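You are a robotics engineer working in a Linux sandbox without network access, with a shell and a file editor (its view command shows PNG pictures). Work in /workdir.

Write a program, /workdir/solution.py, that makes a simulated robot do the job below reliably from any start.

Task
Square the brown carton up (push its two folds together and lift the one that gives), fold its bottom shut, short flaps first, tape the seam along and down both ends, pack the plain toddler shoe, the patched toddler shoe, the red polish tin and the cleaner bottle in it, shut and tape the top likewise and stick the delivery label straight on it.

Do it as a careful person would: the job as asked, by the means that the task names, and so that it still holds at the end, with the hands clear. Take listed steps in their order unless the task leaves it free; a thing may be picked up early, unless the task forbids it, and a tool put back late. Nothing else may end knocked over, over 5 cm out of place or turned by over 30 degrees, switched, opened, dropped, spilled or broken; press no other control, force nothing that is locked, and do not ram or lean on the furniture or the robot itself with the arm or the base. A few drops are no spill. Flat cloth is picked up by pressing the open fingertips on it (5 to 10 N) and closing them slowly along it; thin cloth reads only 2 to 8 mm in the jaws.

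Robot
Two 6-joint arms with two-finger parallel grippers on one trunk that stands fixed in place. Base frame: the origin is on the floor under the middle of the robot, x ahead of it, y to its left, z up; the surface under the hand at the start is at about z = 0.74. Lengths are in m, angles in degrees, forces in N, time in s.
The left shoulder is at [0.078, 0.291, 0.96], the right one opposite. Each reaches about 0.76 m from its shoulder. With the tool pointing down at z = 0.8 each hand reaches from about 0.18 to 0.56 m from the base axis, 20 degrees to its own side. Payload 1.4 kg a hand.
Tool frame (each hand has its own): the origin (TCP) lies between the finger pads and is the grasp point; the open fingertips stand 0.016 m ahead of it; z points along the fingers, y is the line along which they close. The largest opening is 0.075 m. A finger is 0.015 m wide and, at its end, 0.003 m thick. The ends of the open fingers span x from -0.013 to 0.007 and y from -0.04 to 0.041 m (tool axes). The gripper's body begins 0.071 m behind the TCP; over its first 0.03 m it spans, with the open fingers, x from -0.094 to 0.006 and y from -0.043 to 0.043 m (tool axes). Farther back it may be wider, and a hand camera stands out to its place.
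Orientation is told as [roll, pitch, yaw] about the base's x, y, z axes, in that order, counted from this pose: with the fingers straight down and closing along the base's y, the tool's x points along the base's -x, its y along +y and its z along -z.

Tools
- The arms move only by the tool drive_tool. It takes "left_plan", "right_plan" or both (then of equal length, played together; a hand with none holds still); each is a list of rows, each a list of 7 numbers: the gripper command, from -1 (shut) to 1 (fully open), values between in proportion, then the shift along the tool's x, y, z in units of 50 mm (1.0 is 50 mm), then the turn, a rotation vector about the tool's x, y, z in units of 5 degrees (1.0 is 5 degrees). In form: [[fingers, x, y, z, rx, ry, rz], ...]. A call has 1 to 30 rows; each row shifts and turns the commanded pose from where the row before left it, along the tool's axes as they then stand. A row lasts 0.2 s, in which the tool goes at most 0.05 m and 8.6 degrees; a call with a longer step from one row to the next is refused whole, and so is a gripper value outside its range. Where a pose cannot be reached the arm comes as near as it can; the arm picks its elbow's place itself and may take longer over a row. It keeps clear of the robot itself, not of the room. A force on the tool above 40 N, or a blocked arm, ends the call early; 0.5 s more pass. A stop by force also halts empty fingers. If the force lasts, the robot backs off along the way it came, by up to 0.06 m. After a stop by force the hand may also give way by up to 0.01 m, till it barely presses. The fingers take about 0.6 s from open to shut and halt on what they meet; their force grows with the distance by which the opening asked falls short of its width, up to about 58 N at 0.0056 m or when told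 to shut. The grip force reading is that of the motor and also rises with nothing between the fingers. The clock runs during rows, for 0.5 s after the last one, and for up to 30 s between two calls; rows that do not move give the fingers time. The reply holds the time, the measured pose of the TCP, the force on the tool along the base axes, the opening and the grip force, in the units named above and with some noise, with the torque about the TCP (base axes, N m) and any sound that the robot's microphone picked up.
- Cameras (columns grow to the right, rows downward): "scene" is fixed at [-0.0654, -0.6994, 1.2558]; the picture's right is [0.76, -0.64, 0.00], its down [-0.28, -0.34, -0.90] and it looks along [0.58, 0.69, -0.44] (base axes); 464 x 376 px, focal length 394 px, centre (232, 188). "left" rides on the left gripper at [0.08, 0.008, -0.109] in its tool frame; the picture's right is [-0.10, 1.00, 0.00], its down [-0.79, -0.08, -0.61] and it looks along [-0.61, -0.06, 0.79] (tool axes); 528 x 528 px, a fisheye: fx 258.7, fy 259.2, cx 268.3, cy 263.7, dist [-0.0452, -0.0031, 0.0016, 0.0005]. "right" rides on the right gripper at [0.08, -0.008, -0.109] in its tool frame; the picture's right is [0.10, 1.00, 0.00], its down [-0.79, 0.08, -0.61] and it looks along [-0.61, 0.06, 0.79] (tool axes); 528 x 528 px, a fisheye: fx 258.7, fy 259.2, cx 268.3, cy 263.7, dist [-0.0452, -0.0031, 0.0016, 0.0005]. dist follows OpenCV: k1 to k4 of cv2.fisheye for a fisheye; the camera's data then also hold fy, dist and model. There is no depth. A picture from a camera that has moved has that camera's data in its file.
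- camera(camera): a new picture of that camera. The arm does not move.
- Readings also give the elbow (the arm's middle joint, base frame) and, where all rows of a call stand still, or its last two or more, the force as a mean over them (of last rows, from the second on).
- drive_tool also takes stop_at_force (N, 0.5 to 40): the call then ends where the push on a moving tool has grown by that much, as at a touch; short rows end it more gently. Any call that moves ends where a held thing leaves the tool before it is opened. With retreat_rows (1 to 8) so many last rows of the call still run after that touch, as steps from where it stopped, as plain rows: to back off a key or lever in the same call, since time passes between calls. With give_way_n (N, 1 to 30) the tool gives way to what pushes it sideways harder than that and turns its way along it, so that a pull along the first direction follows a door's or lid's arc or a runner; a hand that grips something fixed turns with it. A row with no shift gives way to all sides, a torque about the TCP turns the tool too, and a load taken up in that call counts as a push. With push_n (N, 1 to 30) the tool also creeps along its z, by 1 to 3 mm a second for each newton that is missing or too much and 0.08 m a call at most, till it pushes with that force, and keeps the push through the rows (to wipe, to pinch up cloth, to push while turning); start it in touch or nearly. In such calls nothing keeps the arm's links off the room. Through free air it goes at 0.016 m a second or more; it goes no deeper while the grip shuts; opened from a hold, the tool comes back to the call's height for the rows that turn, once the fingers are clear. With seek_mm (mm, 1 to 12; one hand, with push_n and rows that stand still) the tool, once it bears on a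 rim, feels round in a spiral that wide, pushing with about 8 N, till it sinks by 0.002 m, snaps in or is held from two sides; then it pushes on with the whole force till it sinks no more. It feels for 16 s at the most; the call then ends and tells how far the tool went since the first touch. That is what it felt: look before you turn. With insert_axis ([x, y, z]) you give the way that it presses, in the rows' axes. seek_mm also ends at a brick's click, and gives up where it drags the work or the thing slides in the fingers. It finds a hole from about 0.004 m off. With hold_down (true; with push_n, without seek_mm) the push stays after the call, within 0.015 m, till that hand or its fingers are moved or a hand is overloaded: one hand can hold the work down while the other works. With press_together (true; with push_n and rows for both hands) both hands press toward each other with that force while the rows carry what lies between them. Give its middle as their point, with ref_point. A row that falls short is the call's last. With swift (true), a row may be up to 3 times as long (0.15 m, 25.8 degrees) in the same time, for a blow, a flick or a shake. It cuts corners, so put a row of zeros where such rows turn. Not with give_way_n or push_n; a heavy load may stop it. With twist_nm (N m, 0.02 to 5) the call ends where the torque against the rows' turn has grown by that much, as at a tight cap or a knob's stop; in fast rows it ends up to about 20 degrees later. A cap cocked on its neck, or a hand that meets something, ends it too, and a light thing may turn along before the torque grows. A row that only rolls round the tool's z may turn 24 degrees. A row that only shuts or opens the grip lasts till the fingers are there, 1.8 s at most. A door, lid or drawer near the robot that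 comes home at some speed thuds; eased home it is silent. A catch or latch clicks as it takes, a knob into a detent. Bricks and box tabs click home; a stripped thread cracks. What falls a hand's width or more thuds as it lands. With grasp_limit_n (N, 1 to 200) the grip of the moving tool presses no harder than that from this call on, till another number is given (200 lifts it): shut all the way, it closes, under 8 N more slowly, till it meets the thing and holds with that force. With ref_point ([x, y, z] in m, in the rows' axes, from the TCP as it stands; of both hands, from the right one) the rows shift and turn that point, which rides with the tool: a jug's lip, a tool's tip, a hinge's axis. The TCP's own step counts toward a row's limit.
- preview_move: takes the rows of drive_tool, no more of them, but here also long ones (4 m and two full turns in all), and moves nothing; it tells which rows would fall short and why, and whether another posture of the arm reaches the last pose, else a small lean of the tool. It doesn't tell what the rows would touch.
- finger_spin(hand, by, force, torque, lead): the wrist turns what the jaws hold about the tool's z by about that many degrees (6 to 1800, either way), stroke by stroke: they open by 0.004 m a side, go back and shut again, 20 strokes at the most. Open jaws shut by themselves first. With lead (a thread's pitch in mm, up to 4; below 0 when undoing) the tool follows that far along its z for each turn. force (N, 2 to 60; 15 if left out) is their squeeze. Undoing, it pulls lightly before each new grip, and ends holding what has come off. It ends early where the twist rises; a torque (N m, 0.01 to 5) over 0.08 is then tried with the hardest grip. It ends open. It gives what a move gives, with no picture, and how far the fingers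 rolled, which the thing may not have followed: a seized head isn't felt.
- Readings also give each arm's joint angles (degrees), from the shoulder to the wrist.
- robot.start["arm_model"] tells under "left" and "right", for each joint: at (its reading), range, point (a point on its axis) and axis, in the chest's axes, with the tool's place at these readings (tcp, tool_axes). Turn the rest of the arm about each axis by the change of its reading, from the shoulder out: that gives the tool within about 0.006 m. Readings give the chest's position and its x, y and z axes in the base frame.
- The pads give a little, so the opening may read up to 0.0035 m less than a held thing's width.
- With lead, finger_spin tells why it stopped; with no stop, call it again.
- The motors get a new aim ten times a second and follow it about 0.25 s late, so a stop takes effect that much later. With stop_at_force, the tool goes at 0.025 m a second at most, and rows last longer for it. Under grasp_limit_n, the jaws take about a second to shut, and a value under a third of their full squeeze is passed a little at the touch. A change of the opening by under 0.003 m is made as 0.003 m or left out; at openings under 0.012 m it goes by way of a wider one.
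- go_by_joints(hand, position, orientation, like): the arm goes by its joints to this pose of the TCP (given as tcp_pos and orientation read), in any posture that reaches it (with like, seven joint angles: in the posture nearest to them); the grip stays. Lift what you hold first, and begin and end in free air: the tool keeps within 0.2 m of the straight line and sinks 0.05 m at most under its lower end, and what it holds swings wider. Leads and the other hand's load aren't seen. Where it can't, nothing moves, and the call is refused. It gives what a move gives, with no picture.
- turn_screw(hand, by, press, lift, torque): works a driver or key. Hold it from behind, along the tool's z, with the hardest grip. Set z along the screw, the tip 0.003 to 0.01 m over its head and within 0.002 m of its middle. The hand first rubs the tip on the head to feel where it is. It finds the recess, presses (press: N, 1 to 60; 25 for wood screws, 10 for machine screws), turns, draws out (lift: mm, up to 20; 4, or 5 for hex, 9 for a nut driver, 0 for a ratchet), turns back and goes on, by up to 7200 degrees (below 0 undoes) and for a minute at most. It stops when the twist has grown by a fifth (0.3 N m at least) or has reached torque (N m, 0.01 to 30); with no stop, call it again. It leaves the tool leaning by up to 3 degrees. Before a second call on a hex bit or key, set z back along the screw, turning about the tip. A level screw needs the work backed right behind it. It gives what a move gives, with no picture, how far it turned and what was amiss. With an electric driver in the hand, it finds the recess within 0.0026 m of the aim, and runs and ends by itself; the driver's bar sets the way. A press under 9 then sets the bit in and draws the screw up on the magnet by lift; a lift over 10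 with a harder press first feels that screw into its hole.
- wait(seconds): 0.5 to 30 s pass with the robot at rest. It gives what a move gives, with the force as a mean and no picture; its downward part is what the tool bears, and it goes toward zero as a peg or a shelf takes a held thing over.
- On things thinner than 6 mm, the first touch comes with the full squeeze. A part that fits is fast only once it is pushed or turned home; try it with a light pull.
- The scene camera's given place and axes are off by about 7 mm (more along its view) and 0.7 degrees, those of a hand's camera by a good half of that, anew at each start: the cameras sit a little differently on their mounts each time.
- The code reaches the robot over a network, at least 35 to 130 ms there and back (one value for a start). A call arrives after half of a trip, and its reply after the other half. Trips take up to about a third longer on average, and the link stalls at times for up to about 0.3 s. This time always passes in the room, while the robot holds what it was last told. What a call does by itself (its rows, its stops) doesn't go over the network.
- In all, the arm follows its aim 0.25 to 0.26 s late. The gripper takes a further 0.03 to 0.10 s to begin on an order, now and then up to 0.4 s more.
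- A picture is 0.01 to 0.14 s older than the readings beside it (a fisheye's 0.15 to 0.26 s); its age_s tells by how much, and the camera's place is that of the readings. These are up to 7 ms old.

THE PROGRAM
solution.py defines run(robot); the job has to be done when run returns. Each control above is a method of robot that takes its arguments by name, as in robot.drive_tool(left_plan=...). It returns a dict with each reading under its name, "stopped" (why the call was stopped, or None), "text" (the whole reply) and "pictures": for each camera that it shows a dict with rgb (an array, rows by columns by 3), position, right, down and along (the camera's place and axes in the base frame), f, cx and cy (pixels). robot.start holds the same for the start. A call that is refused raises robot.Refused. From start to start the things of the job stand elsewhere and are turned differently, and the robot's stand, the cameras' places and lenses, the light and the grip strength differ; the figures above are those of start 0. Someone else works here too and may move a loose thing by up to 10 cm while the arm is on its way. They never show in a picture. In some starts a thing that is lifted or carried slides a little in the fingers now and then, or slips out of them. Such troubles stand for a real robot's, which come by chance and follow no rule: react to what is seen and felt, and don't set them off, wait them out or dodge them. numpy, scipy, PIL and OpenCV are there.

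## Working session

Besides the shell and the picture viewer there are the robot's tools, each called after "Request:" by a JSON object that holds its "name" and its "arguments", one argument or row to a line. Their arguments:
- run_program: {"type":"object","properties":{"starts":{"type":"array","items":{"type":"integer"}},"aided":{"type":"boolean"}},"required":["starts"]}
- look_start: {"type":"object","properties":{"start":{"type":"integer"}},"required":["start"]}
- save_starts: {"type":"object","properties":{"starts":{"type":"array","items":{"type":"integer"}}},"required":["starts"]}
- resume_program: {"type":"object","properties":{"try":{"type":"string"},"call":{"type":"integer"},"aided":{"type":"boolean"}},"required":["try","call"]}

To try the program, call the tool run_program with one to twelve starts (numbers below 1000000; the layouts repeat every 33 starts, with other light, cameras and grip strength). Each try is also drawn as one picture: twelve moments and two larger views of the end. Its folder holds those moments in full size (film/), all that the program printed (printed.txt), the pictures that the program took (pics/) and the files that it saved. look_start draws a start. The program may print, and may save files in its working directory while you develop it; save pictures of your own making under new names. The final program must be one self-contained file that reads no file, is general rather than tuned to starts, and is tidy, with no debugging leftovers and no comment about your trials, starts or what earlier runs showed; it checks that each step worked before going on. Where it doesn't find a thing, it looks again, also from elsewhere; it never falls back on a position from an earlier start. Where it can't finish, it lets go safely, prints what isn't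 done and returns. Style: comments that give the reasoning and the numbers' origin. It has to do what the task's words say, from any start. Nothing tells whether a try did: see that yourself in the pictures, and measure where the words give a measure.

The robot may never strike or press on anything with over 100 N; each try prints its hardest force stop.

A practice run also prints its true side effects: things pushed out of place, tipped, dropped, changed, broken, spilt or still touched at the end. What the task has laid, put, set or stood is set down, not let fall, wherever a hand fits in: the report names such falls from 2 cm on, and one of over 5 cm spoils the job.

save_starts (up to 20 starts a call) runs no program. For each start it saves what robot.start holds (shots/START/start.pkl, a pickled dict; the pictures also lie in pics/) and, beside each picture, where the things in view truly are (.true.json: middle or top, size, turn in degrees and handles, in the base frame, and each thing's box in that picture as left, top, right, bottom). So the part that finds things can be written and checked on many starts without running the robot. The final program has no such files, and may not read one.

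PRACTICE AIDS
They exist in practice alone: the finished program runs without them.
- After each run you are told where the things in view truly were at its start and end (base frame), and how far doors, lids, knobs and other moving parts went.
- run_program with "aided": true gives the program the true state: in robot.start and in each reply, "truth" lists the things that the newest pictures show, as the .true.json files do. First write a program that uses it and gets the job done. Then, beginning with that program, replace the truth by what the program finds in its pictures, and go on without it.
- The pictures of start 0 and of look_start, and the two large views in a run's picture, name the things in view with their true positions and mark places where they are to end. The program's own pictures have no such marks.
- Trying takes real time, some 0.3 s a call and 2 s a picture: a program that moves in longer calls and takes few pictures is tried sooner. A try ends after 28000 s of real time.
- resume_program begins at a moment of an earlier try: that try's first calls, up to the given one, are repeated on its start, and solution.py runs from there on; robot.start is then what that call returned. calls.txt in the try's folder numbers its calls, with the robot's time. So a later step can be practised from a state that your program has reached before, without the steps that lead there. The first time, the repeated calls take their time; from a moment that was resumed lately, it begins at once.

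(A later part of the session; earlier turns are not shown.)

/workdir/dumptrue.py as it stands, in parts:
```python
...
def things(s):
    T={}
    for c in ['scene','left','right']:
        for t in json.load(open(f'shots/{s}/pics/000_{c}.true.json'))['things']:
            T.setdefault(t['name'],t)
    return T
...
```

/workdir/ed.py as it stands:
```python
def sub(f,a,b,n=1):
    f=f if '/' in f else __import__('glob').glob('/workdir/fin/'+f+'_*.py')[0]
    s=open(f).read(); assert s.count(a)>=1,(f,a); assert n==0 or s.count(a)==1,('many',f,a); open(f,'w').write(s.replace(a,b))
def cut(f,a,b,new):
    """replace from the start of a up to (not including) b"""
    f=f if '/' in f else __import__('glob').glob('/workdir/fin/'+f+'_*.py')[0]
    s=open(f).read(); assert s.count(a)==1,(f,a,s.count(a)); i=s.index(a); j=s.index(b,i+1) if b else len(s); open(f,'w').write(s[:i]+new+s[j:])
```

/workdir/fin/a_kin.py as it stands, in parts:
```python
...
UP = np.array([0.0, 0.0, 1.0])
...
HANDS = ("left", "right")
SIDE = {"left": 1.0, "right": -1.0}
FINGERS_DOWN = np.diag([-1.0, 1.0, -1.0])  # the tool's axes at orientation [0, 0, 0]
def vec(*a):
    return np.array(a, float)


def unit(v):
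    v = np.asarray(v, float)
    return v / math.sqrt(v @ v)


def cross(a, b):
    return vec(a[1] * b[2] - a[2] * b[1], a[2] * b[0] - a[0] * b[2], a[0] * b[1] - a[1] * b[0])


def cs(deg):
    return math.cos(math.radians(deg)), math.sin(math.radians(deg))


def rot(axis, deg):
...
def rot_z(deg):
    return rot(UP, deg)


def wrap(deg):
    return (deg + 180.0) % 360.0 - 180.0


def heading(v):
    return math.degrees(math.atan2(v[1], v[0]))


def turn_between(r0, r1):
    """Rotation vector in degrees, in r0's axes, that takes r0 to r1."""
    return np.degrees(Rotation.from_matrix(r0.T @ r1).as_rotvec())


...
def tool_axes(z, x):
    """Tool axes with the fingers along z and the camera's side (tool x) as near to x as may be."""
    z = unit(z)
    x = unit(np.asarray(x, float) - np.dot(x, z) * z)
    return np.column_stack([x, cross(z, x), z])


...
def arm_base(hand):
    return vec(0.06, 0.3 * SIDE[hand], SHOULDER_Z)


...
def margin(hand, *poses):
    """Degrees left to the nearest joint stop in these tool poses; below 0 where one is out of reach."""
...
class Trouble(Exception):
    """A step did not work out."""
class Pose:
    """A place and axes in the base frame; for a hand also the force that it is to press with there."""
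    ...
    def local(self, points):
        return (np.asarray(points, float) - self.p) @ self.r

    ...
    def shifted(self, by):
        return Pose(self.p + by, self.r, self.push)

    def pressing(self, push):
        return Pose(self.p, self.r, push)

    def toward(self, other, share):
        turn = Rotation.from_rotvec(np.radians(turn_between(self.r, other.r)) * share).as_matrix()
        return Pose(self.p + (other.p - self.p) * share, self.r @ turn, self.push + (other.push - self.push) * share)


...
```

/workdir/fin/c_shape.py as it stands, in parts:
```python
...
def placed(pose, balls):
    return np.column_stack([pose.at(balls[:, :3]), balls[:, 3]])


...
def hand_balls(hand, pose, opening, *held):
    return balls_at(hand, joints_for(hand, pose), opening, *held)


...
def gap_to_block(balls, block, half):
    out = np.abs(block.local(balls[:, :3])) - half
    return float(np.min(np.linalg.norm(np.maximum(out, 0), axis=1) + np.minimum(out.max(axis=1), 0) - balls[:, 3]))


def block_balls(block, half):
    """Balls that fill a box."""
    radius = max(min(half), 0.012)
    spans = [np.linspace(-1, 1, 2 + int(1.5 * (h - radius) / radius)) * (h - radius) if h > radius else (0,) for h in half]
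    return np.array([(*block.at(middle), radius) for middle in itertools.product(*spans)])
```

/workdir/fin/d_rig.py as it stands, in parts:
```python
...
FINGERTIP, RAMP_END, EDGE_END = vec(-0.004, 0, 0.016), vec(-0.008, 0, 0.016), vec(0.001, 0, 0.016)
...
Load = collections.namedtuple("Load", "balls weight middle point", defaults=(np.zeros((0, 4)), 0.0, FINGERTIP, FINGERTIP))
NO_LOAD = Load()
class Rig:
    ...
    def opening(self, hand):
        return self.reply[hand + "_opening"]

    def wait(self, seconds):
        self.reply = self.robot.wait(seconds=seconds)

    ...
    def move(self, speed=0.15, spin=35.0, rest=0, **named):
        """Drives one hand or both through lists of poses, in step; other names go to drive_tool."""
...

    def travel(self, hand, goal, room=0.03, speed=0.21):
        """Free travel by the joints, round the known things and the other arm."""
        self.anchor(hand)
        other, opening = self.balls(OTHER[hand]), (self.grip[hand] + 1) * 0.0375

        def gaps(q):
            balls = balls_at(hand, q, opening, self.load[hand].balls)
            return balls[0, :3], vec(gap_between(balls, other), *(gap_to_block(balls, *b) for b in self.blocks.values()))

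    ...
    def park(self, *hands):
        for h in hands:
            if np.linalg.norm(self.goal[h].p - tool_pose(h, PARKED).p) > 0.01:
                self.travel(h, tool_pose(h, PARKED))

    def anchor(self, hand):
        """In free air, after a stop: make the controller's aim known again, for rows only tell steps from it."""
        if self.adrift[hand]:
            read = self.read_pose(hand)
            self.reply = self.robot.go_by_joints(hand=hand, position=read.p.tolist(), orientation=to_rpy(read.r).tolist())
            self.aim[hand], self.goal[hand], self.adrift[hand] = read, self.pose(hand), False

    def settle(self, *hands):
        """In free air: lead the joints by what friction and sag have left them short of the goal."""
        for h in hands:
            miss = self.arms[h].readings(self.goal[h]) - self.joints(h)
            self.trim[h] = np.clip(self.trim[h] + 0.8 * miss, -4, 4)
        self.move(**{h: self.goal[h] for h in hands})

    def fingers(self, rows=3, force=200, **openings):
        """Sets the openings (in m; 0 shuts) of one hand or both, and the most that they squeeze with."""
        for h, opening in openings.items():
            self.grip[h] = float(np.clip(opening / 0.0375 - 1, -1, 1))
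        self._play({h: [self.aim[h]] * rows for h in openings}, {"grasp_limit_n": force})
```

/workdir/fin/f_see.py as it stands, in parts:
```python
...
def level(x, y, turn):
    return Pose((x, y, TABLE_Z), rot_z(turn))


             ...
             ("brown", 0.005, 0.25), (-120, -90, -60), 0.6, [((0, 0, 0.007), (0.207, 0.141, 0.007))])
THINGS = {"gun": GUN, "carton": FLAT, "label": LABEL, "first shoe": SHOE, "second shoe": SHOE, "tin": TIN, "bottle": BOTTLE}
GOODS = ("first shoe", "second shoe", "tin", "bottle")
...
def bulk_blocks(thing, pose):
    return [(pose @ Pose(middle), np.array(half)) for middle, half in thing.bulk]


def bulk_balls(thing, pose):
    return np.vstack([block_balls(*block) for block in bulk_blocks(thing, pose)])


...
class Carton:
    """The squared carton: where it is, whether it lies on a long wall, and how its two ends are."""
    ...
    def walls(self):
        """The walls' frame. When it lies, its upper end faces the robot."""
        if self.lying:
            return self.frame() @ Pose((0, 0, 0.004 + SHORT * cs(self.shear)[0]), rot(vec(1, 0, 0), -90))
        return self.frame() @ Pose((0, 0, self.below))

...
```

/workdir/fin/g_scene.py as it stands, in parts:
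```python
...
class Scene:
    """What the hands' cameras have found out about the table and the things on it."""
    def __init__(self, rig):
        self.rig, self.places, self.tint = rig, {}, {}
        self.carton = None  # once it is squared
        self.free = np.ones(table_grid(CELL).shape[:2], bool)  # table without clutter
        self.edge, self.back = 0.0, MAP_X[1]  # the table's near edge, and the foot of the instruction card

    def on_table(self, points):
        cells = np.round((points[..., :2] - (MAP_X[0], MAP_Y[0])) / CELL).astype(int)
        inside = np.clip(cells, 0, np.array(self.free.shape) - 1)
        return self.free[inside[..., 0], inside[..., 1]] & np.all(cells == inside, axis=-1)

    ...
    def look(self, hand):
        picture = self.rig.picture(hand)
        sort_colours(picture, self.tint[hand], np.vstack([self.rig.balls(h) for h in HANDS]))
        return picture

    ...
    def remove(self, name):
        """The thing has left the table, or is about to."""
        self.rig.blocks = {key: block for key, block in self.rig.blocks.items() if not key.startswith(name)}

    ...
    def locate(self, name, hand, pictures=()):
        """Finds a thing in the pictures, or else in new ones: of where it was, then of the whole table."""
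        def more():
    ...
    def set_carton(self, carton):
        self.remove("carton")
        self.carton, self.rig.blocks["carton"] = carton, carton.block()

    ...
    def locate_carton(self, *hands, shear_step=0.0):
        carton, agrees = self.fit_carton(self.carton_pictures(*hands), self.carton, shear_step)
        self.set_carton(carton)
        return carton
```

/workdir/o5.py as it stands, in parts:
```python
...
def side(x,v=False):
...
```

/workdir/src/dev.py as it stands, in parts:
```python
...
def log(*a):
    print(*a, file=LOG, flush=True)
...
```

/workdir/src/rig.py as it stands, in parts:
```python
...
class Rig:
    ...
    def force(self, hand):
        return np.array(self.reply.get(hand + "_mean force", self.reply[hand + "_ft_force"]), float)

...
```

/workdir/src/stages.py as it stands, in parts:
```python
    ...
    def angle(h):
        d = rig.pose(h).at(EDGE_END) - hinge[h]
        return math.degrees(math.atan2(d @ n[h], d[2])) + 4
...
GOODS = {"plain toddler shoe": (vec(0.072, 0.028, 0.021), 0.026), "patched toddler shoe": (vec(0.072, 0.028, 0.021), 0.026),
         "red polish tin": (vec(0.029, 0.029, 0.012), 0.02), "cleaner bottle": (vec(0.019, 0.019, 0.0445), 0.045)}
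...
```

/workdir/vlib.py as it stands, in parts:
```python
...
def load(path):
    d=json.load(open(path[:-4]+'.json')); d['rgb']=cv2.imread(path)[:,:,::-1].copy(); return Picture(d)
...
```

```bash
cd /workdir; cat > fin/h_goods.py <<'E'


def tipped(place, r, corner=FINGERTIP):
    """The hand's pose with axes r that has a corner of its fingertips at a place."""
    return Pose(place - r @ corner, r)


def leaning(direction, lean):
    """Tool axes: fingers down, their ramp facing a direction, then pointing that way by `lean` degrees."""
    return rot_z(direction) @ rot(vec(0, 1, 0), -lean) @ FINGERS_DOWN


def clear_of(pose, by=0.06):
    """Where the hand comes from, and goes back to."""
    return pose.shifted(by * unit(UP - pose.r[:, 2]))


def best(options, merit, what):
    """The first option of full merit (1), else the best one; it needs more than 0."""
    found, most = None, 0.0
    for option in options:
        value = merit(option)
        if value > most:
            found, most = option, value
        if most >= 1:
            break
    if found is None:
        raise Trouble(f"no way is found to {what}")
    log("   best", what, found if not isinstance(found, Pose) and len(str(found)) < 60 else "", round(most, 2))
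    return found


# How a thing is held: the hand's pose in the thing's frame, the opening to come with, the least and the most
# that the jaws read on it, and their force.
Grip = collections.namedtuple("Grip", "pose opening widths force")
PAD = vec(-0.009, 0, 0)  # the pads' middle


def shoe_grip(side, ramp, lean):
    """A shoe's sides taper, and it slips from a grip across them. So one finger goes inside and pinches the collar;
    with the hand tilted by 13 degrees, as the collar is, the shoe stays level."""
    tip = vec(-0.043 if ramp == 0 else -0.037, 0.02 * side, 0.02)
    return Grip(tipped(tip, rot(vec(1, 0, 0), 13 * side) @ leaning(ramp, lean)), 0.029, (0.0012, 0.012), 35)


def round_grip(name, direction, lean):
    height, width = (0.02, 0.058) if name == "tin" else (0.05 if lean else 0.064, 0.038)
    return Grip(tipped(height * UP, leaning(direction, lean), PAD), 0.075, (width - 0.006, width + 0.003), 20)


# The gun is carried with the camera behind it. For taping the camera has to be on the nose's side, and the grip
# near the gun's weight, 4.5 N.
GUN_CARRY = Grip(Pose((0, 0, 0.031), leaning(0, 0)), 0.06, (0.015, 0.026), 200)
GUN_WORK = GUN_CARRY._replace(pose=Pose((0.035, 0, 0.029), leaning(180, 0)))
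ROLLER, ROLLER_RADIUS = vec(0.235, -0.035, 0.029), 0.0125


def all_grips(name):
    """The ways to hold a thing, the steadier ones first."""
    if name == "gun":
        return [GUN_CARRY, GUN_WORK]
    if "shoe" in name:
        return [shoe_grip(side, ramp, lean) for lean in (0, 10, 20, 30) for ramp in (0, 180) for side in (1, -1)]
    return [round_grip(name, direction, lean) for lean in (0, 20, 35, 45, 52, 60) for direction in range(0, 360, 15)]


def grip_ease(scene, hand, name, at, grip):
    pose = at @ grip.pose
    return scene.rig.ease(hand, [pose, clear_of(pose)], grip.opening, name)


def take(scene, hand, name, choose):
    """Grips a thing and lifts it; `choose` gives the grip for the place where it is found. Returns that grip."""
    rig = scene.rig
    at = scene.locate(name, hand)
    for _ in range(5):
        grip = choose(at)
        rig.fingers(**{hand: grip.opening})
        rig.travel(hand, clear_of(at @ grip.pose))
        rig.settle(hand)
        # Someone may have moved it meanwhile: go on only if it is still before the fingers.
        at = scene.locate(name, hand, [scene.look(hand)])
        pose = at @ grip.pose
        if np.linalg.norm(clear_of(pose).p - rig.goal[hand].p) < 0.012 and np.linalg.norm(turn_between(pose.r, rig.goal[hand].r)) < 10:
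            break
    else:
        raise Trouble(f"the {name} does not stay in one place")
    rig.move(speed=0.05, rest=1, **{hand: [clear_of(pose), pose]})
    rig.fingers(rows=7, force=grip.force, **{hand: 0})
    check_grip(rig, hand, name, grip)
    scene.remove(name)
    inverse = grip.pose.inverse()
    rig.load[hand] = Load(placed(inverse, bulk_balls(THINGS[name], Pose((0, 0, 0)))))
    if name == "gun":
        rig.load[hand] = rig.load[hand]._replace(weight=4.5, middle=inverse.at((0.11, 0.015, 0.029)), point=inverse.at(ROLLER))
    scene.held[hand] = (name, grip)
    rig.move(speed=0.06, **{hand: pose.shifted(0.045 * UP)})
    check_grip(rig, hand, name, grip)
    return grip


def check_grip(rig, hand, name, grip):
    if not grip.widths[0] < rig.opening(hand) < grip.widths[1]:
        raise Trouble(f"the {name} is not in the {hand} hand as it should be")


def release(scene, hand, opening):
    scene.rig.load[hand], scene.held[hand] = NO_LOAD, None
    scene.rig.fingers(rows=4, **{hand: opening})


def set_down(scene, hand, to):
    rig, (name, grip) = scene.rig, scene.held[hand]
    pose = to @ grip.pose
    rig.travel(hand, pose.shifted(0.04 * UP), speed=0.15)
    rig.settle(hand)
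    check_grip(rig, hand, name, grip)
    rig.move(speed=0.06, **{hand: pose.shifted(0.012 * UP)})
    rig.load[hand] = rig.load[hand]._replace(weight=0.0)  # the table takes it over
    rig.move(speed=0.03, rest=2, **{hand: pose})
    scene.put(name, (*to.p[:2], heading(to.r[:, 0])))
    release(scene, hand, min(grip.opening, 0.022) if "shoe" in name else grip.opening)
    rig.move(speed=0.08, **{hand: clear_of(pose)})


def fits(scene, name, at, room):
    """Whether a thing can stand there: on the table, and with that much room to the other things."""
    balls = bulk_balls(THINGS[name], at)
    feet = balls[-len(balls) // 2:] if name == "gun" else balls  # the gun's handle may overhang
    return (np.all(scene.on_table(feet[:, :3] - vec(0.025, 0, 0)) & scene.on_table(feet[:, :3] + vec(0, 0.035, 0)))
            and scene.rig.room(balls, "table", name) > room)


def carry(scene, hand, name, places):
    """Brings a thing to the first of these places that the hand gets to with ease."""
    plan = {}

    def choose(at):
        def merit(grip):
            ease = grip_ease(scene, hand, name, at, grip)
            if ease > 0:
                kind = tuple(np.round(grip.pose.r[2], 3)) if name in ("tin", "bottle") else id(grip)
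                if kind not in arrivals:
                    arrivals[kind] = arrival(grip)
                ease = min(ease, arrivals[kind][0])
            return ease

        def arrival(grip):
            found = (0.0, None)
            for to in places:
                for turn in (0, 25, -25, 50, -50) if name in ("tin", "bottle") else (None,):
                    if turn is not None:  # a round thing may arrive turned any way
                        to = level(*to.p[:2], heading(to.p - arm_base(hand)) + turn - heading(-grip.pose.r[:, 0]))
                    found = max(found, (grip_ease(scene, hand, name, to, grip), to), key=lambda f: f[0])
                    if found[0] >= 1:
                        return found
            return found

        arrivals = {}
        grip = best(all_grips(name), merit, f"carry the {name}")
        plan["to"] = arrival(grip)[1]
        return grip

    take(scene, hand, name, choose)
    set_down(scene, hand, plan["to"])


def places_near(at, reach, step, turns):
    """Places round one, the nearest first; 10 degrees of turn count as 1 cm."""
    steps = np.arange(-reach, reach + 1e-6, step)
    ways = sorted(itertools.product(steps, steps, turns), key=lambda w: math.hypot(w[0], w[1]) + abs(w[2]) / 1000)
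    return (level(at.p[0] + x, at.p[1] + y, heading(at.r[:, 0]) + turn) for x, y, turn in ways)


def lowering(name):
    """How the right hand packs a thing: its grips, its way down in the carton's frame, and the opening that frees it.

    The floor is 228 by 158 mm. The shoes lie along the long walls, the tin at their heels, and the bottle stands
    in the lane between them. The hand is tilted toward the robot so that the wrist's motor clears the far flap.
    """
    def way(r, *steps):
        return [tipped(vec(s, f, z), rot(vec(1, 0, 0), -tilt) @ r) for s, f, z, tilt in steps]

    directions = sorted(range(-180, 180, 15), key=lambda d: abs(d - 20))
    if name == "plain shoe":
        return [shoe_grip(-1, 0, 0)], way(leaning(0, 0), (-0.025, -0.03, 0.255, 24), (-0.005, -0.045, 0.13, 27),
                                          (-0.005, -0.058, 0.05, 27), (-0.005, -0.0645, 0.039, 27)), 0.016
    if name == "patched shoe":
        return [shoe_grip(-1, 0, 0)], way(leaning(0, 0), (-0.025, -0.005, 0.255, 10), (-0.005, 0.008, 0.13, 7),
                                          (-0.005, 0.02, 0.045, 3), (-0.005, 0.026, 0.03, 2)), 0.02
    if name == "tin":
        return [round_grip(name, d, 35) for d in directions], way(leaning(180, 35), (-0.068, 0, 0.24, 7), (-0.068, 0, 0.08, 7),
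                                                                  (-0.072, -0.002, 0.03, 7), (-0.078, -0.002, 0.016, 7)), 0.068
    return [round_grip(name, d, 0) for d in directions], way(leaning(180, 0), (0.004, -0.01, 0.275, 14), (0.004, 0, 0.13, 4),
                                                             (0.004, 0, 0.07, 0), (0.004, 0, 0.057, 0)), 0.052


def pack(scene, name):
    """The left hand can't reach into the carton, nor the right one to the goods: the table between them is the relay."""
    rig, (grips, way, opening) = scene.rig, lowering(name)

    def ease(at):
        return max(grip_ease(scene, "right", name, at, grip) for grip in grips[:7])

    if ease(level(*scene.places[name])) < 0.6:
        rig.park("right")
        turns = (0, -15, 15, -30, 30, 45) if "shoe" in name else (0,)
        relays = (at for at in places_near(scene.spot(*RELAY), 0.06, 0.02, turns) if fits(scene, name, at, 0.02) and ease(at) > 0.8)
        carry(scene, "left", name, list(itertools.islice(relays, 60)))
    rig.park("left")
    box = scene.locate_carton("right").frame()
    grip = take(scene, "right", name, lambda at: best(grips, lambda g: grip_ease(scene, "right", name, at, g), f"grip the {name}"))
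    way = [box @ pose for pose in way]
    rig.travel("right", way[0], speed=0.15)
    rig.settle("right")
    check_grip(rig, "right", name, grip)
    rig.move(speed=0.06, right=way[1:-1])
    rig.move(speed=0.03, rest=1, right=way[-1])
    release(scene, "right", opening)
    rig.move(speed=0.08, right=[way[-1].shifted(-0.025 * way[-1].r[:, 2]), way[1], way[0]])
    log("   packed", peek(name, box))
E
cat > fin/i_carton.py <<'E'


# Where the work is done: x, y and turn, and how far from the table's edge it has to be at least. These places lie
# where both arms reach; they were found by a search over the arms' joint ranges.
SQUARING = (0.43, -0.285, -90, 0.10)
FIRST_STAND = (0.385, -0.18, 108, 0.10)
SEALING = (0.415, -0.175, 122, 0.11)
TIPPING = (0.30, -0.15, 88, 0.02)
PACKING = (0.39, -0.29, 98, 0.10)
RELAY = (0.42, -0.06, 45, 0.06)
# In the flat carton's frame: its left fold, the crease at which the lower short wall begins, and its right fold.
LEFT_FOLD, LOWER_CREASE, RIGHT_FOLD = vec(-0.205, 0, 0), vec(0.035, 0, 0), vec(0.205, 0, 0)


def sliding(start, end):
    return [start.toward(end, share) for share in np.linspace(0, 1, 6)]


def fold_axes(lean, ahead):
    """In the flat carton's frame: the back of the shut fingers toward a fold, pointing to the right by `lean`."""
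    return rot(vec(0, 1, 0), -lean) @ leaning(90, ahead)


def backstop(flat, ahead, out=0.0, up=0.0):
    """The left fingertips on the table at the left fold; they lean away, so that the rising wall has room."""
    return flat @ tipped(LEFT_FOLD + vec(-out, 0, up + 0.0017), fold_axes(35, ahead))


def backstop_lean(scene, flat, *but):
    return best((0, 10, 20, -10, 30), lambda k: scene.rig.ease("left", [backstop(flat, k, 0.014, up) for up in (0.004, 0.06)], 0, "carton", *but),
                "reach the left fold")


def work_room(scene):
    """The room that the carton's squaring and sealing take, as balls."""
    flat = scene.spot(*SQUARING)
    poses = [backstop(flat, backstop_lean(scene, flat, "gun", *GOODS), 0.014, up) for up in (0, 0.06)]
    blocks = [(at @ Pose((0, 0, 0.007)), vec(0.207, 0.141, 0.007)) for at in sliding(level(*scene.places["carton"]), flat)[1:]]
    blocks += [(flat @ Pose(LEFT_FOLD, rot(vec(0, 1, 0), -135)) @ Pose((0.085, 0, 0)), vec(0.085, 0.141, 0.012)),  # the over-folded wall
               (flat @ Pose(RIGHT_FOLD + vec(0.02, 0, 0.05)), vec(0.015, 0.06, 0.05))]  # the right fingers
    blocks += [(scene.spot(*spot) @ Pose((0, 0, 0.02)), vec(0.14, 0.105, 0.02)) for spot in (FIRST_STAND, SEALING, PACKING)]
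    return np.vstack([hand_balls("left", pose, 0) for pose in poses] + [block_balls(*block) for block in blocks])


def in_the_way(name, at, room, gap):
    return min(gap_to_block(room, *block) for block in bulk_blocks(THINGS[name], at)) < gap


def put_gun_aside(scene):
    """The gun has to leave the carton's room, and to lie so that the hand can take it for taping."""
    room = work_room(scene)
    scene.home = level(*scene.places["gun"]) if scene.home is None else scene.home

    def suits(at, slack):
        return (grip_ease(scene, "right", "gun", at, GUN_WORK) > 0.6 + 15 * slack and not in_the_way("gun", at, room, 0.012 + slack)
                and fits(scene, "gun", at, 0.008 + slack))

    if not suits(level(*scene.places["gun"]), 0):
        places = (at for at in places_near(scene.home.shifted(vec(-0.05, -0.65 - scene.home.p[1], 0)), 0.16, 0.02, range(-20, 61, 10)) if suits(at, 0.012))
        carry(scene, "right", "gun", list(itertools.islice(places, 10)))
    scene.rest = level(*scene.places["gun"])
    scene.rig.park("right")


def put_goods_aside(scene):
    room = work_room(scene)
    for name in GOODS:
        at = level(*scene.places[name])
        if in_the_way(name, at, room, 0.012):
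            turns = range(-90, 91, 30) if "shoe" in name else (0,)
            places = (to for to in places_near(at, 0.4, 0.025, turns)
                      if math.dist(to.p[:2], arm_base("left")[:2]) < 0.56 and fits(scene, name, to, 0.03) and not in_the_way(name, to, room, 0.025))
            carry(scene, "left", name, list(itertools.islice(places, 40)))
    scene.rig.park("left")


def slide_flat(scene):
    """Drags the flat carton to its place under both hands' fingertips; only the pads' corners have any friction."""
    rig, to = scene.rig, scene.spot(*SQUARING)
    for _ in range(4):
        flat = scene.locate("carton", "right")
        if np.linalg.norm(flat.p - to.p) < 0.015 and abs(heading(to.r.T @ flat.r[:, 0])) < 5:
            return
        way = sliding(flat, to)

        def finger(h, at, lean, up=0.0):
            place = at.at((-0.155 if h == "left" else 0.12, 0, 0.008 + up))
            return tipped(place, leaning(heading(place - arm_base(h)), lean), EDGE_END)

        lean = {h: best((25, 35, 45, 50, 15), lambda k: rig.ease(h, [finger(h, at, k) for at in way], 0, "carton"), "reach the flat carton")
                for h in HANDS}
        rig.fingers(left=0, right=0)
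        for h in HANDS:
            rig.travel(h, finger(h, flat, lean[h], 0.04))
        rig.settle(*HANDS)
        rig.move(speed=0.05, **{h: [finger(h, flat, lean[h]), finger(h, flat, lean[h]).pressing(-6 * UP)] for h in HANDS})
        # The soft wrists trail by the drag, some 3 N each, so they are led by that.
        drag = {h: 2.5 * unit(finger(h, to, 0).p - finger(h, flat, 0).p) for h in HANDS}
        rig.move(speed=0.04, rest=2, **{h: [finger(h, at, lean[h]).pressing(drag[h] - 6 * UP) for at in way[1:]] for h in HANDS})
        rig.move(speed=0.06, **{h: [finger(h, to, lean[h]), finger(h, to, lean[h], 0.05)] for h in HANDS})
        scene.put("carton", (*to.p[:2], heading(to.r[:, 0])))
        rig.park("left")
    raise Trouble("the flat carton does not follow the fingers")


def feel_table(rig, hand):
    """Lowers the fingertips from 12 mm above the table onto it. Returns how far off its height was taken to be."""
    start = rig.goal[hand]
    if not rig.move(speed=0.008, stop_at_force=8, **{hand: start.shifted(-0.024 * UP)}):
        raise Trouble("the table is not felt")
    off = rig.pose(hand).at(FINGERTIP)[2] - start.at(FINGERTIP)[2] + 0.012
    rig.move(speed=0.05, rest=2, **{hand: start})
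    for h in HANDS:
        rig.anchor(h)
    log("   table", hand, round(off, 4))
    return np.clip(off, -0.004, 0.004)


def square_up(scene):
    """The left fingertips back the left fold; the right ones push the right fold toward it and lift it.

    The creases only keep about 0.6 of a fold, so the walls are taken on to their stop at 135 degrees.
    """
    rig, flat = scene.rig, level(*scene.places["carton"])
    ahead = backstop_lean(scene, flat)

    def lifter(angle, push=0.0, out=0.0):
        fold = LOWER_CREASE + 2 * SHORT * vec(cs(angle)[0], 0, cs(angle)[1])
        line = unit(fold - LEFT_FOLD)
        lean = math.degrees(math.asin(line[2])) * np.interp(angle, (50, 82), (1, 0.7))
        r = fold_axes(lean, np.interp(angle, (20, 80), (0, 18)))
        # The fingers' back bears on the fold, their tips 4 to 12 mm below it.
        tip = fold + (0.008 + out) * line + min(0.012, 0.002 + angle / 1000) * (fold_axes(lean, 0)[:, 2]) + 0.003 * cs(lean)[1] * UP
        return (flat @ tipped(tip, r)).pressing(-push * flat.r @ line)

    rig.fingers(left=0, right=0)
    beside = {"left": backstop(flat, ahead, 0.014, 0.012), "right": flat @ tipped(RIGHT_FOLD + vec(0.02, 0, 0.012), fold_axes(0, 0))}
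    for h in HANDS:
        rig.travel(h, beside[h].shifted(0.04 * UP))
    rig.move(speed=0.06, **beside)
    off = {h: feel_table(rig, h) * UP for h in HANDS}
    rig.move(**beside)
    rig.settle(*HANDS)
    rig.move(speed=0.02, rest=2, right=beside["right"].shifted(off["right"] - 0.008 * UP),
             left=[backstop(flat, ahead, out, up).shifted(off["left"]) for out, up in ((0.014, 0.002), (0, 0.002), (0, 0.0005))])
    # The folds lock each other till the whole carton has tilted by about 19 degrees under some 14 N.
    for steps in (((2, 0), (2, 5)), ((8, 5), (14, 5)), ((14, 14),), ((20, 14),), ((25, 10),), ((35, 7), (50, 6), (70, 5), (90, 4))):
        rig.move(speed=0.04, rest=2, right=[lifter(*step).shifted(off["right"]) for step in steps])
    rig.move(speed=0.08, left=[backstop(flat, ahead, 0.03, 0.04), backstop(flat, ahead, 0.11, 0.17)], right=lifter(92, 2))
    rig.move(speed=0.04, rest=2, right=[lifter(angle, 1.5) for angle in (105, 120, 135, 150)])
    rig.move(speed=0.05, right=[lifter(angle) for angle in (140, 125, 110, 95)] + [lifter(88, 0, 0.01), lifter(85, 0, 0.05)])
    middle = flat.at((LEFT_FOLD + LOWER_CREASE) / 2)
    scene.set_carton(Carton((*middle[:2], heading(-flat.r[:, 0])), True, OPEN, OPEN))
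    rig.park("left")
    if abs(scene.locate_carton("right", shear_step=4).shear) > 20:
        raise Trouble("the carton has not stayed square")


def stand_up(scene, spot):
    """Stands the lying carton on its far end: the right hand pinches the upper flap at the near end and lifts it."""
    rig, carton, to = scene.rig, scene.carton, scene.spot(*spot)
    tube = Pose(carton.walls().p, rot_z(carton.place[2] - 90))  # x runs away from the robot
    edge = vec(carton.below, 0, -OUTSIDE[1])  # that it rolls on
    start, end = Pose(tube.at(edge), tube.r), to @ Pose((0, OUTSIDE[1], 0), rot_z(-90))

    def pinch(skew, angle, share=1.0, lift=0.0, bend=0.0):
        at = start.toward(end, share).shifted(lift * UP) @ Pose((0, 0, 0), rot(vec(0, 1, 0), angle)) @ Pose(-edge)
        jaws = Pose((0.014 - FLAP, 0, 0), tool_axes(vec(cs(skew)[0], cs(skew)[1], 0), vec(0, -1, 0)))
        bent, straight = (at @ Pose((-WALL, 0, SHORT + 0.002), rot(vec(0, 1, 0), b)) @ jaws for b in (bend, 0))
        return bent if 0 < angle < 70 else Pose(straight.p, bent.r)

    # It hangs from the flap at 56 degrees, and is carried so. The flap's bend, which springs back, spares the wrist.
    way = ((0, 0, 0, 15), (8, 0, 0, 15), (25, 0.2, 0, 15), (42, 0.55, 0.005, 10), (56, 0.9, 0.015, 3), (56, 1, 0.015, 0),
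           (58, 1, 0, 0), (70, 1, 0, -4), (80, 1, 0, -9), (90, 1, 0, -15))
    skew = best((-8, 0, 8, -16, 16), lambda k: 0.5 + margin("right", *(pinch(k, *step) for step in way)) / 16, "stand the carton up")
    way = [pinch(skew, *step) for step in way]
    rig.fingers(right=0.05)
    rig.travel("right", way[0] @ Pose((0, 0, -0.045)))
    rig.settle("right")
    rig.move(speed=0.06, right=way[0])
    rig.fingers(rows=4, right=0)
    check_flap(rig)
    rig.load["right"] = Load(weight=1.3)
    rig.move(speed=0.08, spin=25, rest=1, right=way[1:-2])
    rig.load["right"] = NO_LOAD
    rig.fingers(right=0.012)  # past its balance it settles by itself, between loose fingers
    rig.move(speed=0.06, spin=25, rest=1, right=way[-2:])
    rig.fingers(right=0.04)
    rig.move(speed=0.08, right=way[-1] @ Pose((0, 0, -0.05)))
    scene.set_carton(Carton((*to.p[:2], heading(to.r[:, 0])), False, carton.lower, carton.upper))
    scene.locate_carton("right", shear_step=3 * (carton.lower == OPEN))


def check_flap(rig):
    if not 0.001 < rig.opening("right") < 0.008:
        raise Trouble("the flap is not between the fingers")


def shift(scene, spot):
    """Moves the standing carton by its near long flap."""
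    rig, to = scene.rig, scene.spot(*spot)
    for _ in range(3):
        carton = scene.carton
        box = carton.frame()
        if np.linalg.norm(box.p - to.p) < 0.012 and abs(heading(to.r.T @ box.r[:, 0])) < 4:
            return

        def pinch(at, lean, up=0.0):
            return at @ Pose((0, SHORT + 0.001, carton.height() - 0.023 + up), leaning(180, lean))

        lean = best((0, 10, 20, 30, -10, 40), lambda k: margin("right", *(pinch(at, k, up) for at in (box, to) for up in (0, 0.05))) / 12,
                    "reach the near flap")
        rig.fingers(right=0.05)
        rig.travel("right", pinch(box, lean, 0.05))
        rig.move(speed=0.08, right=pinch(box, lean))
        rig.settle("right")
        rig.fingers(rows=4, right=0)
        check_flap(rig)
        rig.move(speed=0.05, spin=20, right=[pinch(at, lean, 0.005) for at in sliding(box, to)])
        rig.settle("right")
        rig.move(speed=0.05, right=pinch(to, lean))
        rig.fingers(right=0.04)
        rig.move(speed=0.08, right=pinch(to, lean, 0.05))
        scene.set_carton(carton.at((*to.p[:2], heading(to.r[:, 0]))))
        scene.locate_carton("right")


def tip_over(scene):
    """Lays the standing carton down, its open end toward the robot.

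    Each hand's pads straddle an end wall's upper edge near the front, and make a pivot that it swings on.
    """
    rig, carton, edge = scene.rig, scene.locate_carton("right"), scene.spot(*TIPPING)
    far, high = OUTSIDE[1] + 0.066, carton.height() - 0.022  # the pivot, from the edge that the carton rolls on

    def pivot(angle):
        # Lifted, it hangs at 58 degrees; till then it is free to be carried to where it is to lie.
        c, s = cs(max(angle, 50))
        at = (carton.frame() @ Pose((0, 0.066, 0))).toward(edge @ Pose((0, far * c - high * s, 0)), min(angle / 45, 1))
        return at.shifted((high * cs(angle)[0] + far * cs(angle)[1] + np.interp(angle, (0, 45, 55), (0, 0.008, 0))) * UP)

    def pad(h, at, ahead, gap=0.0, push=0.0):
        inward = -SIDE[h] * at.r[:, 0]
        along = inward * (0.85 if h == "left" else 0.75) - UP - at.r[:, 1] * ahead
        r = rot_z(-0.35 * (heading(at.r[:, 0]) - 90)) @ tool_axes(along, at.r[:, 1])
        corner = max((vec(x, -0.0375 * np.sign(r[:, 1] @ inward), 0.016) for x in (-0.008, 0.001)), key=lambda c: r @ c @ inward)
        return tipped(at.p - inward * (OUTSIDE[0] + gap), r, corner).pressing(push * inward)

    way = [pivot(angle) for angle in (0, 10, 20, 30, 40, 45, 50, 55, 62, 70, 80, 90)]
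    ahead = {h: best(options, lambda k: 0.3 + margin(h, *(pad(h, at, k) for at in way)) / 10, "reach the carton's ends")
             for h, options in (("left", (0.25, 0.5, 0.75, 0.0)), ("right", (1.0, 0.75, 1.25, 0.5)))}
    rig.fingers(left=0.075, right=0.075)
    for h in HANDS:
        rig.travel(h, pad(h, way[0], ahead[h], 0.025).shifted(0.015 * UP))
    rig.move(speed=0.05, **{h: pad(h, way[0], ahead[h], 0.015) for h in HANDS})
    rig.settle(*HANDS)
    rig.move(speed=0.03, rest=2, **{h: [pad(h, way[0], ahead[h], 0, push) for push in (0, 8)] for h in HANDS})
    rig.move(speed=0.05, spin=25, rest=2, **{h: [pad(h, at, ahead[h], 0, 8) for at in way[1:]] for h in HANDS})
    rig.move(speed=0.04, **{h: [pad(h, way[-1], ahead[h]), pad(h, way[-1], ahead[h], 0.03).shifted(0.015 * UP)] for h in HANDS})
    middle = edge.at((0, -carton.below - 0.008, 0))
    scene.set_carton(Carton((*middle[:2], heading(edge.r[:, 0])), True, SHUT, OPEN))
    rig.park("left")
    scene.locate_carton("right")
E
cat > fin/j_seal.py <<'E'


def on_flap(hinge, inward, r, angle, radius, gap, corner, push):
    """The hand with axes r and a fingertip's corner on the outer face of a flap that is folded in by an angle."""
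    c, s = cs(angle)
    out = UP * s - inward * c
    return tipped(hinge + radius * (UP * c + inward * s) + (0.004 + gap) * out, r, corner).pressing(-push * out)


def flap_angle(rig, hand, corner, hinge, inward):
    """The angle of the flap under the fingertip."""
    arm = rig.pose(hand).at(corner) - hinge
    return math.degrees(math.atan2(arm @ inward, arm[2])) + 3


def fold_short(scene):
    """Both short flaps at once, so that the pushes cancel. They spring back by 60 degrees, so they are taken to 150."""
    rig, carton = scene.rig, scene.carton
    box = carton.frame()
    inward = {h: -SIDE[h] * box.r[:, 0] for h in HANDS}
    hinge = {h: box.at((LONG * SIDE[h], -0.008, carton.below + WALL - 0.004)) for h in HANDS}

    def finger(h, skew, angle, push=0.0):
        # The ramp of the fingers bears down on the flap's edge: a level push would shear the carton flat.
        lean = np.interp(angle, (0, 15, 30, 60, 90, 120, 135, 150, 165), (12, 14, 18, 27, 30, 27, 23, 17, 8))
        ahead = np.interp(angle, (30, 60, 90, 150), (40, 33, 24, 18))
        along = -(UP * cs(ahead)[0] + box.r[:, 1] * cs(ahead)[1]) * cs(lean)[0] + inward[h] * cs(lean)[1]
        corner = RAMP_END + (EDGE_END - RAMP_END) * np.interp(angle, (100, 125), (0, 1))
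        return on_flap(hinge[h], inward[h], tool_axes(along, -inward[h]) @ rot_z(skew), angle, np.interp(angle, (90, 120), (0.064, 0.058)),
                       np.interp(angle, (0, 15, 30), (0.01, 0.006, 0)), corner, push)

    def fold(*steps, speed=0.03):
        rig.move(speed=speed, rest=2, **{h: [finger(h, skew[h], *step) for step in steps] for h in HANDS})
        angles = [flap_angle(rig, h, EDGE_END, hinge[h], inward[h]) for h in HANDS]
        log("   angles", np.round(angles))
        return np.mean(angles)

    skew = {h: best((0, 10, 20, 30, -10), lambda k: 0.3 + margin(h, *(finger(h, k, a) for a in (0, 60, 90, 150))) / 16, "reach the short flaps")
            for h in HANDS}
    rig.fingers(left=0, right=0)
    for h in HANDS:
        rig.travel(h, finger(h, skew[h], 0).shifted(-0.03 * inward[h] + 0.01 * UP))
    rig.settle(*HANDS)
    aim = 145
    reached = fold((0, 0), (15, 0), (30, 1), (45, 2), *((angle, 3) for angle in (60, 75, 90, 105, 120, 135, aim)))
    while reached < 147.5 and aim < 160:
        aim += np.clip(149 - reached, 2, 6)
        reached = fold((aim, 3))
    rig.wait(15)  # the creases creep, which is worth another 10 degrees
    fold(*((angle,) for angle in (135, 120, 105, 90, 70)), speed=0.06)
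    rig.move(speed=0.06, **{h: finger(h, skew[h], 45).shifted(0.065 * UP - 0.05 * inward[h]) for h in HANDS})
    scene.set_carton(Carton(carton.place, False, carton.lower, HALF_SHUT))
    rig.park("left")
    scene.locate_carton("right")
    if reached < 140:
        raise Trouble("the short flaps have not gone in")


def holding(box, top, up=0.0, push=0.0):
    """The open left hand across the seam, a finger on each long flap."""
    return (box @ tipped(vec(0.015, 0, top + up), leaning(180, 48), EDGE_END)).pressing(-push * UP)


def fold_long(scene):
    """Folds both long flaps down and leaves the left hand holding them, for they would spring back by 45 degrees.

    The two pushes lie in one line and the right hand is open, with two points on its flap: else the carton spins.
    """
    rig, carton = scene.rig, scene.carton
    box, top = carton.frame(), carton.below + WALL + 0.002
    s, f = box.r[:, 0], box.r[:, 1]
    axes = {"left": box.r @ rot(vec(1, 0, 0), 12) @ leaning(180, 56), "right": box.r @ leaning(-90, 46)}
    corner = {"left": EDGE_END, "right": RAMP_END}

    def hinge(h, angle):
        return box.at((np.interp(angle, (60, 90), (0, 0.015 if h == "left" else -0.03)), -SHORT * SIDE[h], top - 0.002))

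    def finger(h, angle, push=0.0, gap=0.0):
        return on_flap(hinge(h, angle), f * SIDE[h], axes[h], angle, 0.064, np.interp(angle, (0, 30, 90), (0.004, 0.001, -0.002)) + gap, corner[h], push)

    log("   long margins", {h: [round(margin(h, finger(h, a))) for a in (0, 45, 90)] for h in HANDS})
    rig.fingers(left=0, right=0.07)
    for h in HANDS:
        rig.travel(h, finger(h, 0, gap=0.03))
    rig.move(speed=0.08, **{h: finger(h, 0, gap=0.012) for h in HANDS})
    rig.settle(*HANDS)
    for steps in (((0, 0), (4, 2), (15, 5), (30, 6)), ((45, 6), (60, 6)), ((75, 6), (90, 7))):
        rig.move(speed=0.03, rest=2, **{h: [finger(h, *step) for step in steps] for h in HANDS})
        angles = [flap_angle(rig, h, corner[h], hinge(h, 90), f * SIDE[h]) for h in HANDS]
        log("   angles", np.round(angles))
    if min(angles) < 75:
        raise Trouble("the long flaps have not gone down")
    rig.grip["right"] = -1.0
    rig.move(speed=0.04, right=finger("right", 90, 7).shifted(-0.03 * s))
    for share in (0, 0.33, 0.66, 1):  # one left finger stays on its flap while the other crosses the seam
        rig.grip["left"] = 0.062 * share / 0.0375 - 1
        rig.move(speed=0.05, left=holding(box, top, 0.003, 4).shifted(-0.031 * (1 - share) * f))
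    rig.move(speed=0.04, rest=2, left=holding(box, top, 0, 16))
    rig.move(speed=0.06, right=finger("right", 90, gap=0.03).shifted(-0.04 * s))
    scene.hold = box
    scene.set_carton(Carton(carton.place, False, carton.lower, SHUT))
    scene.locate_carton("right")


def tape(scene):
    """One stroke of the gun: up the right end, along the seam, down the left end, and a tilt that cuts the tape.

    The corners are felt for, by where the roller gets to. The tape only sticks under 7 N or more.
    """
    rig, box, top = scene.rig, scene.carton.frame(), scene.carton.height() - 0.0005
    grip = take(scene, "right", "gun", lambda at: GUN_WORK)
    s, end = box.r[:, 0], OUTSIDE[0] + ROLLER_RADIUS

    def gun(along, up, slope, ahead=0.0, down=0.0):
        """The roller's place from the top's middle, the handle's slope over the way ahead, and the push."""
        nose, back = -(s * cs(slope)[0] + UP * cs(slope)[1]), UP * cs(slope)[0] - s * cs(slope)[1]
        frame = tipped(box.at((along, 0, top + up)), np.column_stack([nose, back, cross(nose, back)]), ROLLER)
        return (frame @ grip.pose).pressing(ahead * s - down * UP)

    def roll(*steps):
        rig.move(speed=0.025, spin=15, rest=1, right=[gun(*step) for step in steps])
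        at = box.local((rig.pose("right") @ grip.pose.inverse()).at(ROLLER)) - top * UP
        log("   roll", np.round(steps[-1], 3).tolist(), np.round(1000 * at))
        return at[0], at[2]

    def aside(up, push=0.0):
        """The shut left fingers on the far flap, beside the gun's track: they keep the carton from sliding."""
        r = tool_axes(vec(-1.25, 0.78, -1), rot_z(8) @ vec(1, 0, 0))
        return (box @ tipped(vec(0.055, -0.063, top + up), r, EDGE_END)).pressing(-push * UP)

    rig.travel("right", gun(-end - 0.035, -0.06, 102), speed=0.15)
    rig.settle("right")
    near, up = roll((-end, -0.06, 102), (-end, -0.06, 102, 8), (-end, -0.02, 102, 8, -2))
    for rise in np.arange(-0.015, 0.035, 0.005):
        along, up = roll((-end, rise, 102, 5, -2))
        if along > near + 0.007:
            break
    along, lid = roll((near + 0.018, up + 0.002, 98, 2, 1), (near + 0.028, up - 0.002, 95, 2, 6), (near + 0.036, up - 0.002, 92, 2, 10))
    # The roller keeps the flaps shut now, and the left hand gets out of its way.
    rig.move(speed=0.06, left=[holding(scene.hold, top, 0, 6), holding(scene.hold, top, 0.025)])
    rig.fingers(left=0)
    rig.move(speed=0.06, left=[aside(0.025), aside(0), aside(0, 14)])
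    far = near + 2 * end
    along, lid = roll((-0.05, lid, 78, 2, 10), (0.03, lid, 62, 2, 10), (far - 0.045, lid, 50, 2, 10))
    for beyond in np.arange(-0.035, 0.02, 0.005):
        along, up = roll((far + beyond, lid, 45, 1, 7))
        if up < lid - 0.004:
            break
    far, low = along - 0.002, lid - 0.068
    roll((far + 0.002, lid - 0.012, 38, 0, 3), (far, lid - 0.018, 36, -3, 2), (far, lid - 0.02, 35, -8, 2), (far, low, 35, -8, 2))
    roll((far, low, 42, -6), (far, low, 54, -6))  # the blade meets the tape at 50 degrees
    roll((far, low, 50), (far + 0.037, low + 0.005, 50))
    rig.move(speed=0.06, left=[aside(0), aside(0.03)])
    rig.park("left")
    set_down(scene, "right", scene.rest)


def label_axes(pitch, skew, side):
    """In the label's frame: jaws above and below it, pointing along it and down by `pitch`, the camera to one side."""
    return rot(vec(0, 1, 0), pitch) @ rot_z(skew) @ tool_axes(vec(1, 0, 0), vec(0, side, 0))


def stick_label(scene):
    """The left hand draws the label by its free end and lays it on the near flap; the right one presses it on."""
    rig = scene.rig
    rig.park("left")
    carton = scene.locate_carton("right")
    goal = carton.frame() @ Pose((0, 0.043, carton.height()), rot_z(180))
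    end = vec(-0.039, 0, 0)  # the fingertips' place on the label, 18 mm in from its end
    laying = ((-0.036, 0.1, 15), (-0.032, 0.06, 14), (-0.034, 0.04, 14), (-0.038, 0.025, 16), (-0.039, 0.015, 22))

    def drawing(feeder, pitch, skew, side):
        pinch = tipped(end + 0.075 * UP, label_axes(pitch, skew, side))
        return [feeder @ pinch.shifted(vec(x, 0, z)) for x, z in ((-0.04, 0), (0, 0), (-0.02, 0.005), (-0.05, 0.015), (-0.1, 0.06))]

    def laid(x, up, pitch):
        return goal @ tipped(vec(x, 0, up), label_axes(pitch, *how[1:]))

    def presser(x, y, up=0.0, push=0.0):
        return (goal @ tipped(vec(x, y, up), leaning(132, 36), EDGE_END)).pressing(-push * UP)

    def merit(option):
        lay = [goal @ tipped(vec(x, 0, up), label_axes(pitch, *option[1:])) for x, up, pitch in laying]
        return min(rig.ease("left", drawing(feeder, *option), 0.024, "label"), margin("left", *lay) / 8)

    rig.park("right")
    feeder = scene.locate("label", "left")
    rig.fingers(left=0.024, right=0)
    for _ in range(4):
        how = best(itertools.product((22, 30, 38, 46), (0, -10, 10, -20, 20, -30, 30), (1, -1)), merit, "reach the label")
        rig.travel("left", drawing(feeder, *how)[0])
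        rig.settle("left")
        was, feeder = feeder, scene.locate("label", "left", [scene.look("left")])
        if np.linalg.norm(drawing(feeder, *how)[0].p - rig.goal["left"].p) < 0.012:
            feeder = was
            break
    way = drawing(feeder, *how)
    rig.move(speed=0.04, left=way[1])
    rig.settle("left")
    rig.fingers(rows=6, left=0)
    rig.move(speed=0.04, left=way[2:])
    rig.load["left"] = Load(placed(tipped(end, label_axes(0, *how[1:])).inverse(), block_balls(Pose((0, 0, 0)), (0.057, 0.038, 0.015))))
    rig.travel("left", laid(*laying[0]), speed=0.15)
    rig.settle("left")
    rig.move(speed=0.03, rest=2, left=[laid(*step) for step in laying[1:]])
    rig.load["left"] = NO_LOAD
    rig.travel("right", presser(0.045, 0, 0.03))
    rig.move(speed=0.04, right=[presser(0.045, 0), presser(0.045, 0, 0, 6), presser(0.02, 0, 0, 6)])
    rig.fingers(left=0.016)
    rig.move(speed=0.04, left=[laid(-0.07, 0.015, 22), laid(-0.13, 0.04, 22)])
    rig.move(speed=0.05, right=[presser(0.02, 0), presser(0.02, 0, 0.02)])
    rig.park("left")
    for x, y in itertools.product((0.045, 0.0, -0.025, -0.047), (0, 0.027, -0.027)):  # dabs: a stroke would drag the carton along
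        rig.move(speed=0.06, right=[presser(x, y, 0.02), presser(x, y), presser(x, y, 0, 6), presser(x, y), presser(x, y, 0.02)])
    log("   label", peek("label", goal))
E
cat > fin/k_job.py <<'E'


def put_gun_back(scene):
    if np.linalg.norm(level(*scene.places["gun"]).p - scene.home.p) > 0.01 or abs(wrap(scene.places["gun"][2] - heading(scene.home.r[:, 0]))) > 5:
        scene.rig.park("left")
        carry(scene, "right", "gun", list(places_near(scene.home, 0.01, 0.01, (0, -8, 8))))


# Each step: what it does, the function and its further arguments, and how many steps to go back if it fails.
STEPS = (("look round", (Scene.survey,), 0),
         ("put the tape gun aside", (put_gun_aside,), 0),
         ("put the goods aside", (put_goods_aside,), 0),
         ("slide the flat carton into reach", (slide_flat,), 0),
         ("square the carton up", (square_up,), 1),
         ("stand it bottom up", (stand_up, FIRST_STAND), 0),
         ("fold the short bottom flaps", (fold_short,), 0),
         ("bring it between the hands", (shift, SEALING), 0),
         ("fold the long bottom flaps", (fold_long,), 0),
         ("tape the bottom", (tape,), 1),
         ("tip the carton over", (tip_over,), 0),
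         ("stand it upright", (stand_up, PACKING), 0),
         *((f"pack the {name}", (pack, name), 0) for name in GOODS),
         ("bring the carton between the hands", (shift, SEALING), 0),
         ("fold the short top flaps", (fold_short,), 0),
         ("set it straight again", (shift, SEALING), 0),
         ("fold the long top flaps", (fold_long,), 0),
         ("tape the top", (tape,), 1),
         ("stick the label on", (stick_label,), 0),
         ("put the tape gun back", (put_gun_back,), 0),
         ("take the hands away", (lambda scene: scene.rig.park(*HANDS),), 0))
E
python3 - <<'E'
from ed import *
for k in 'fg': sub(k,'first shoe','plain shoe',0) if k=='f' else None
sub('f','second shoe','patched shoe',0)
sub('d','''    def travel(self''','''    def ease(self, hand, poses, opening, *but):
        """1 where the empty hand has 12 degrees to its joint stops and 15 mm of room in all these poses; 0 for none."""
        ease = min(1, margin(hand, *poses) / 12)
        for pose in poses:
            if ease > 0:
                balls = hand_balls(hand, pose, opening)
                ease = min(ease, self.room(balls, "table", *but) / 0.015, gap_to_block(balls, *self.blocks["table"]) / 0.002)
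        return ease

    def travel(self''')
sub('g','''    def on_table(self, points):''','''        self.held = {h: None for h in HANDS}  # a thing's name and the grip on it
        self.home = self.rest = None  # where the gun was found, and where it lies meanwhile
        self.hold = None  # where the carton was when the left hand took hold of its flaps

    def spot(self, x, y, turn, from_edge):
        return level(max(x, self.edge + from_edge), y, turn)

    def on_table(self, points):''')
sub('g','''instruction card

        self.held''','''instruction card
        self.held''')
E
```

```text
(no output)
```

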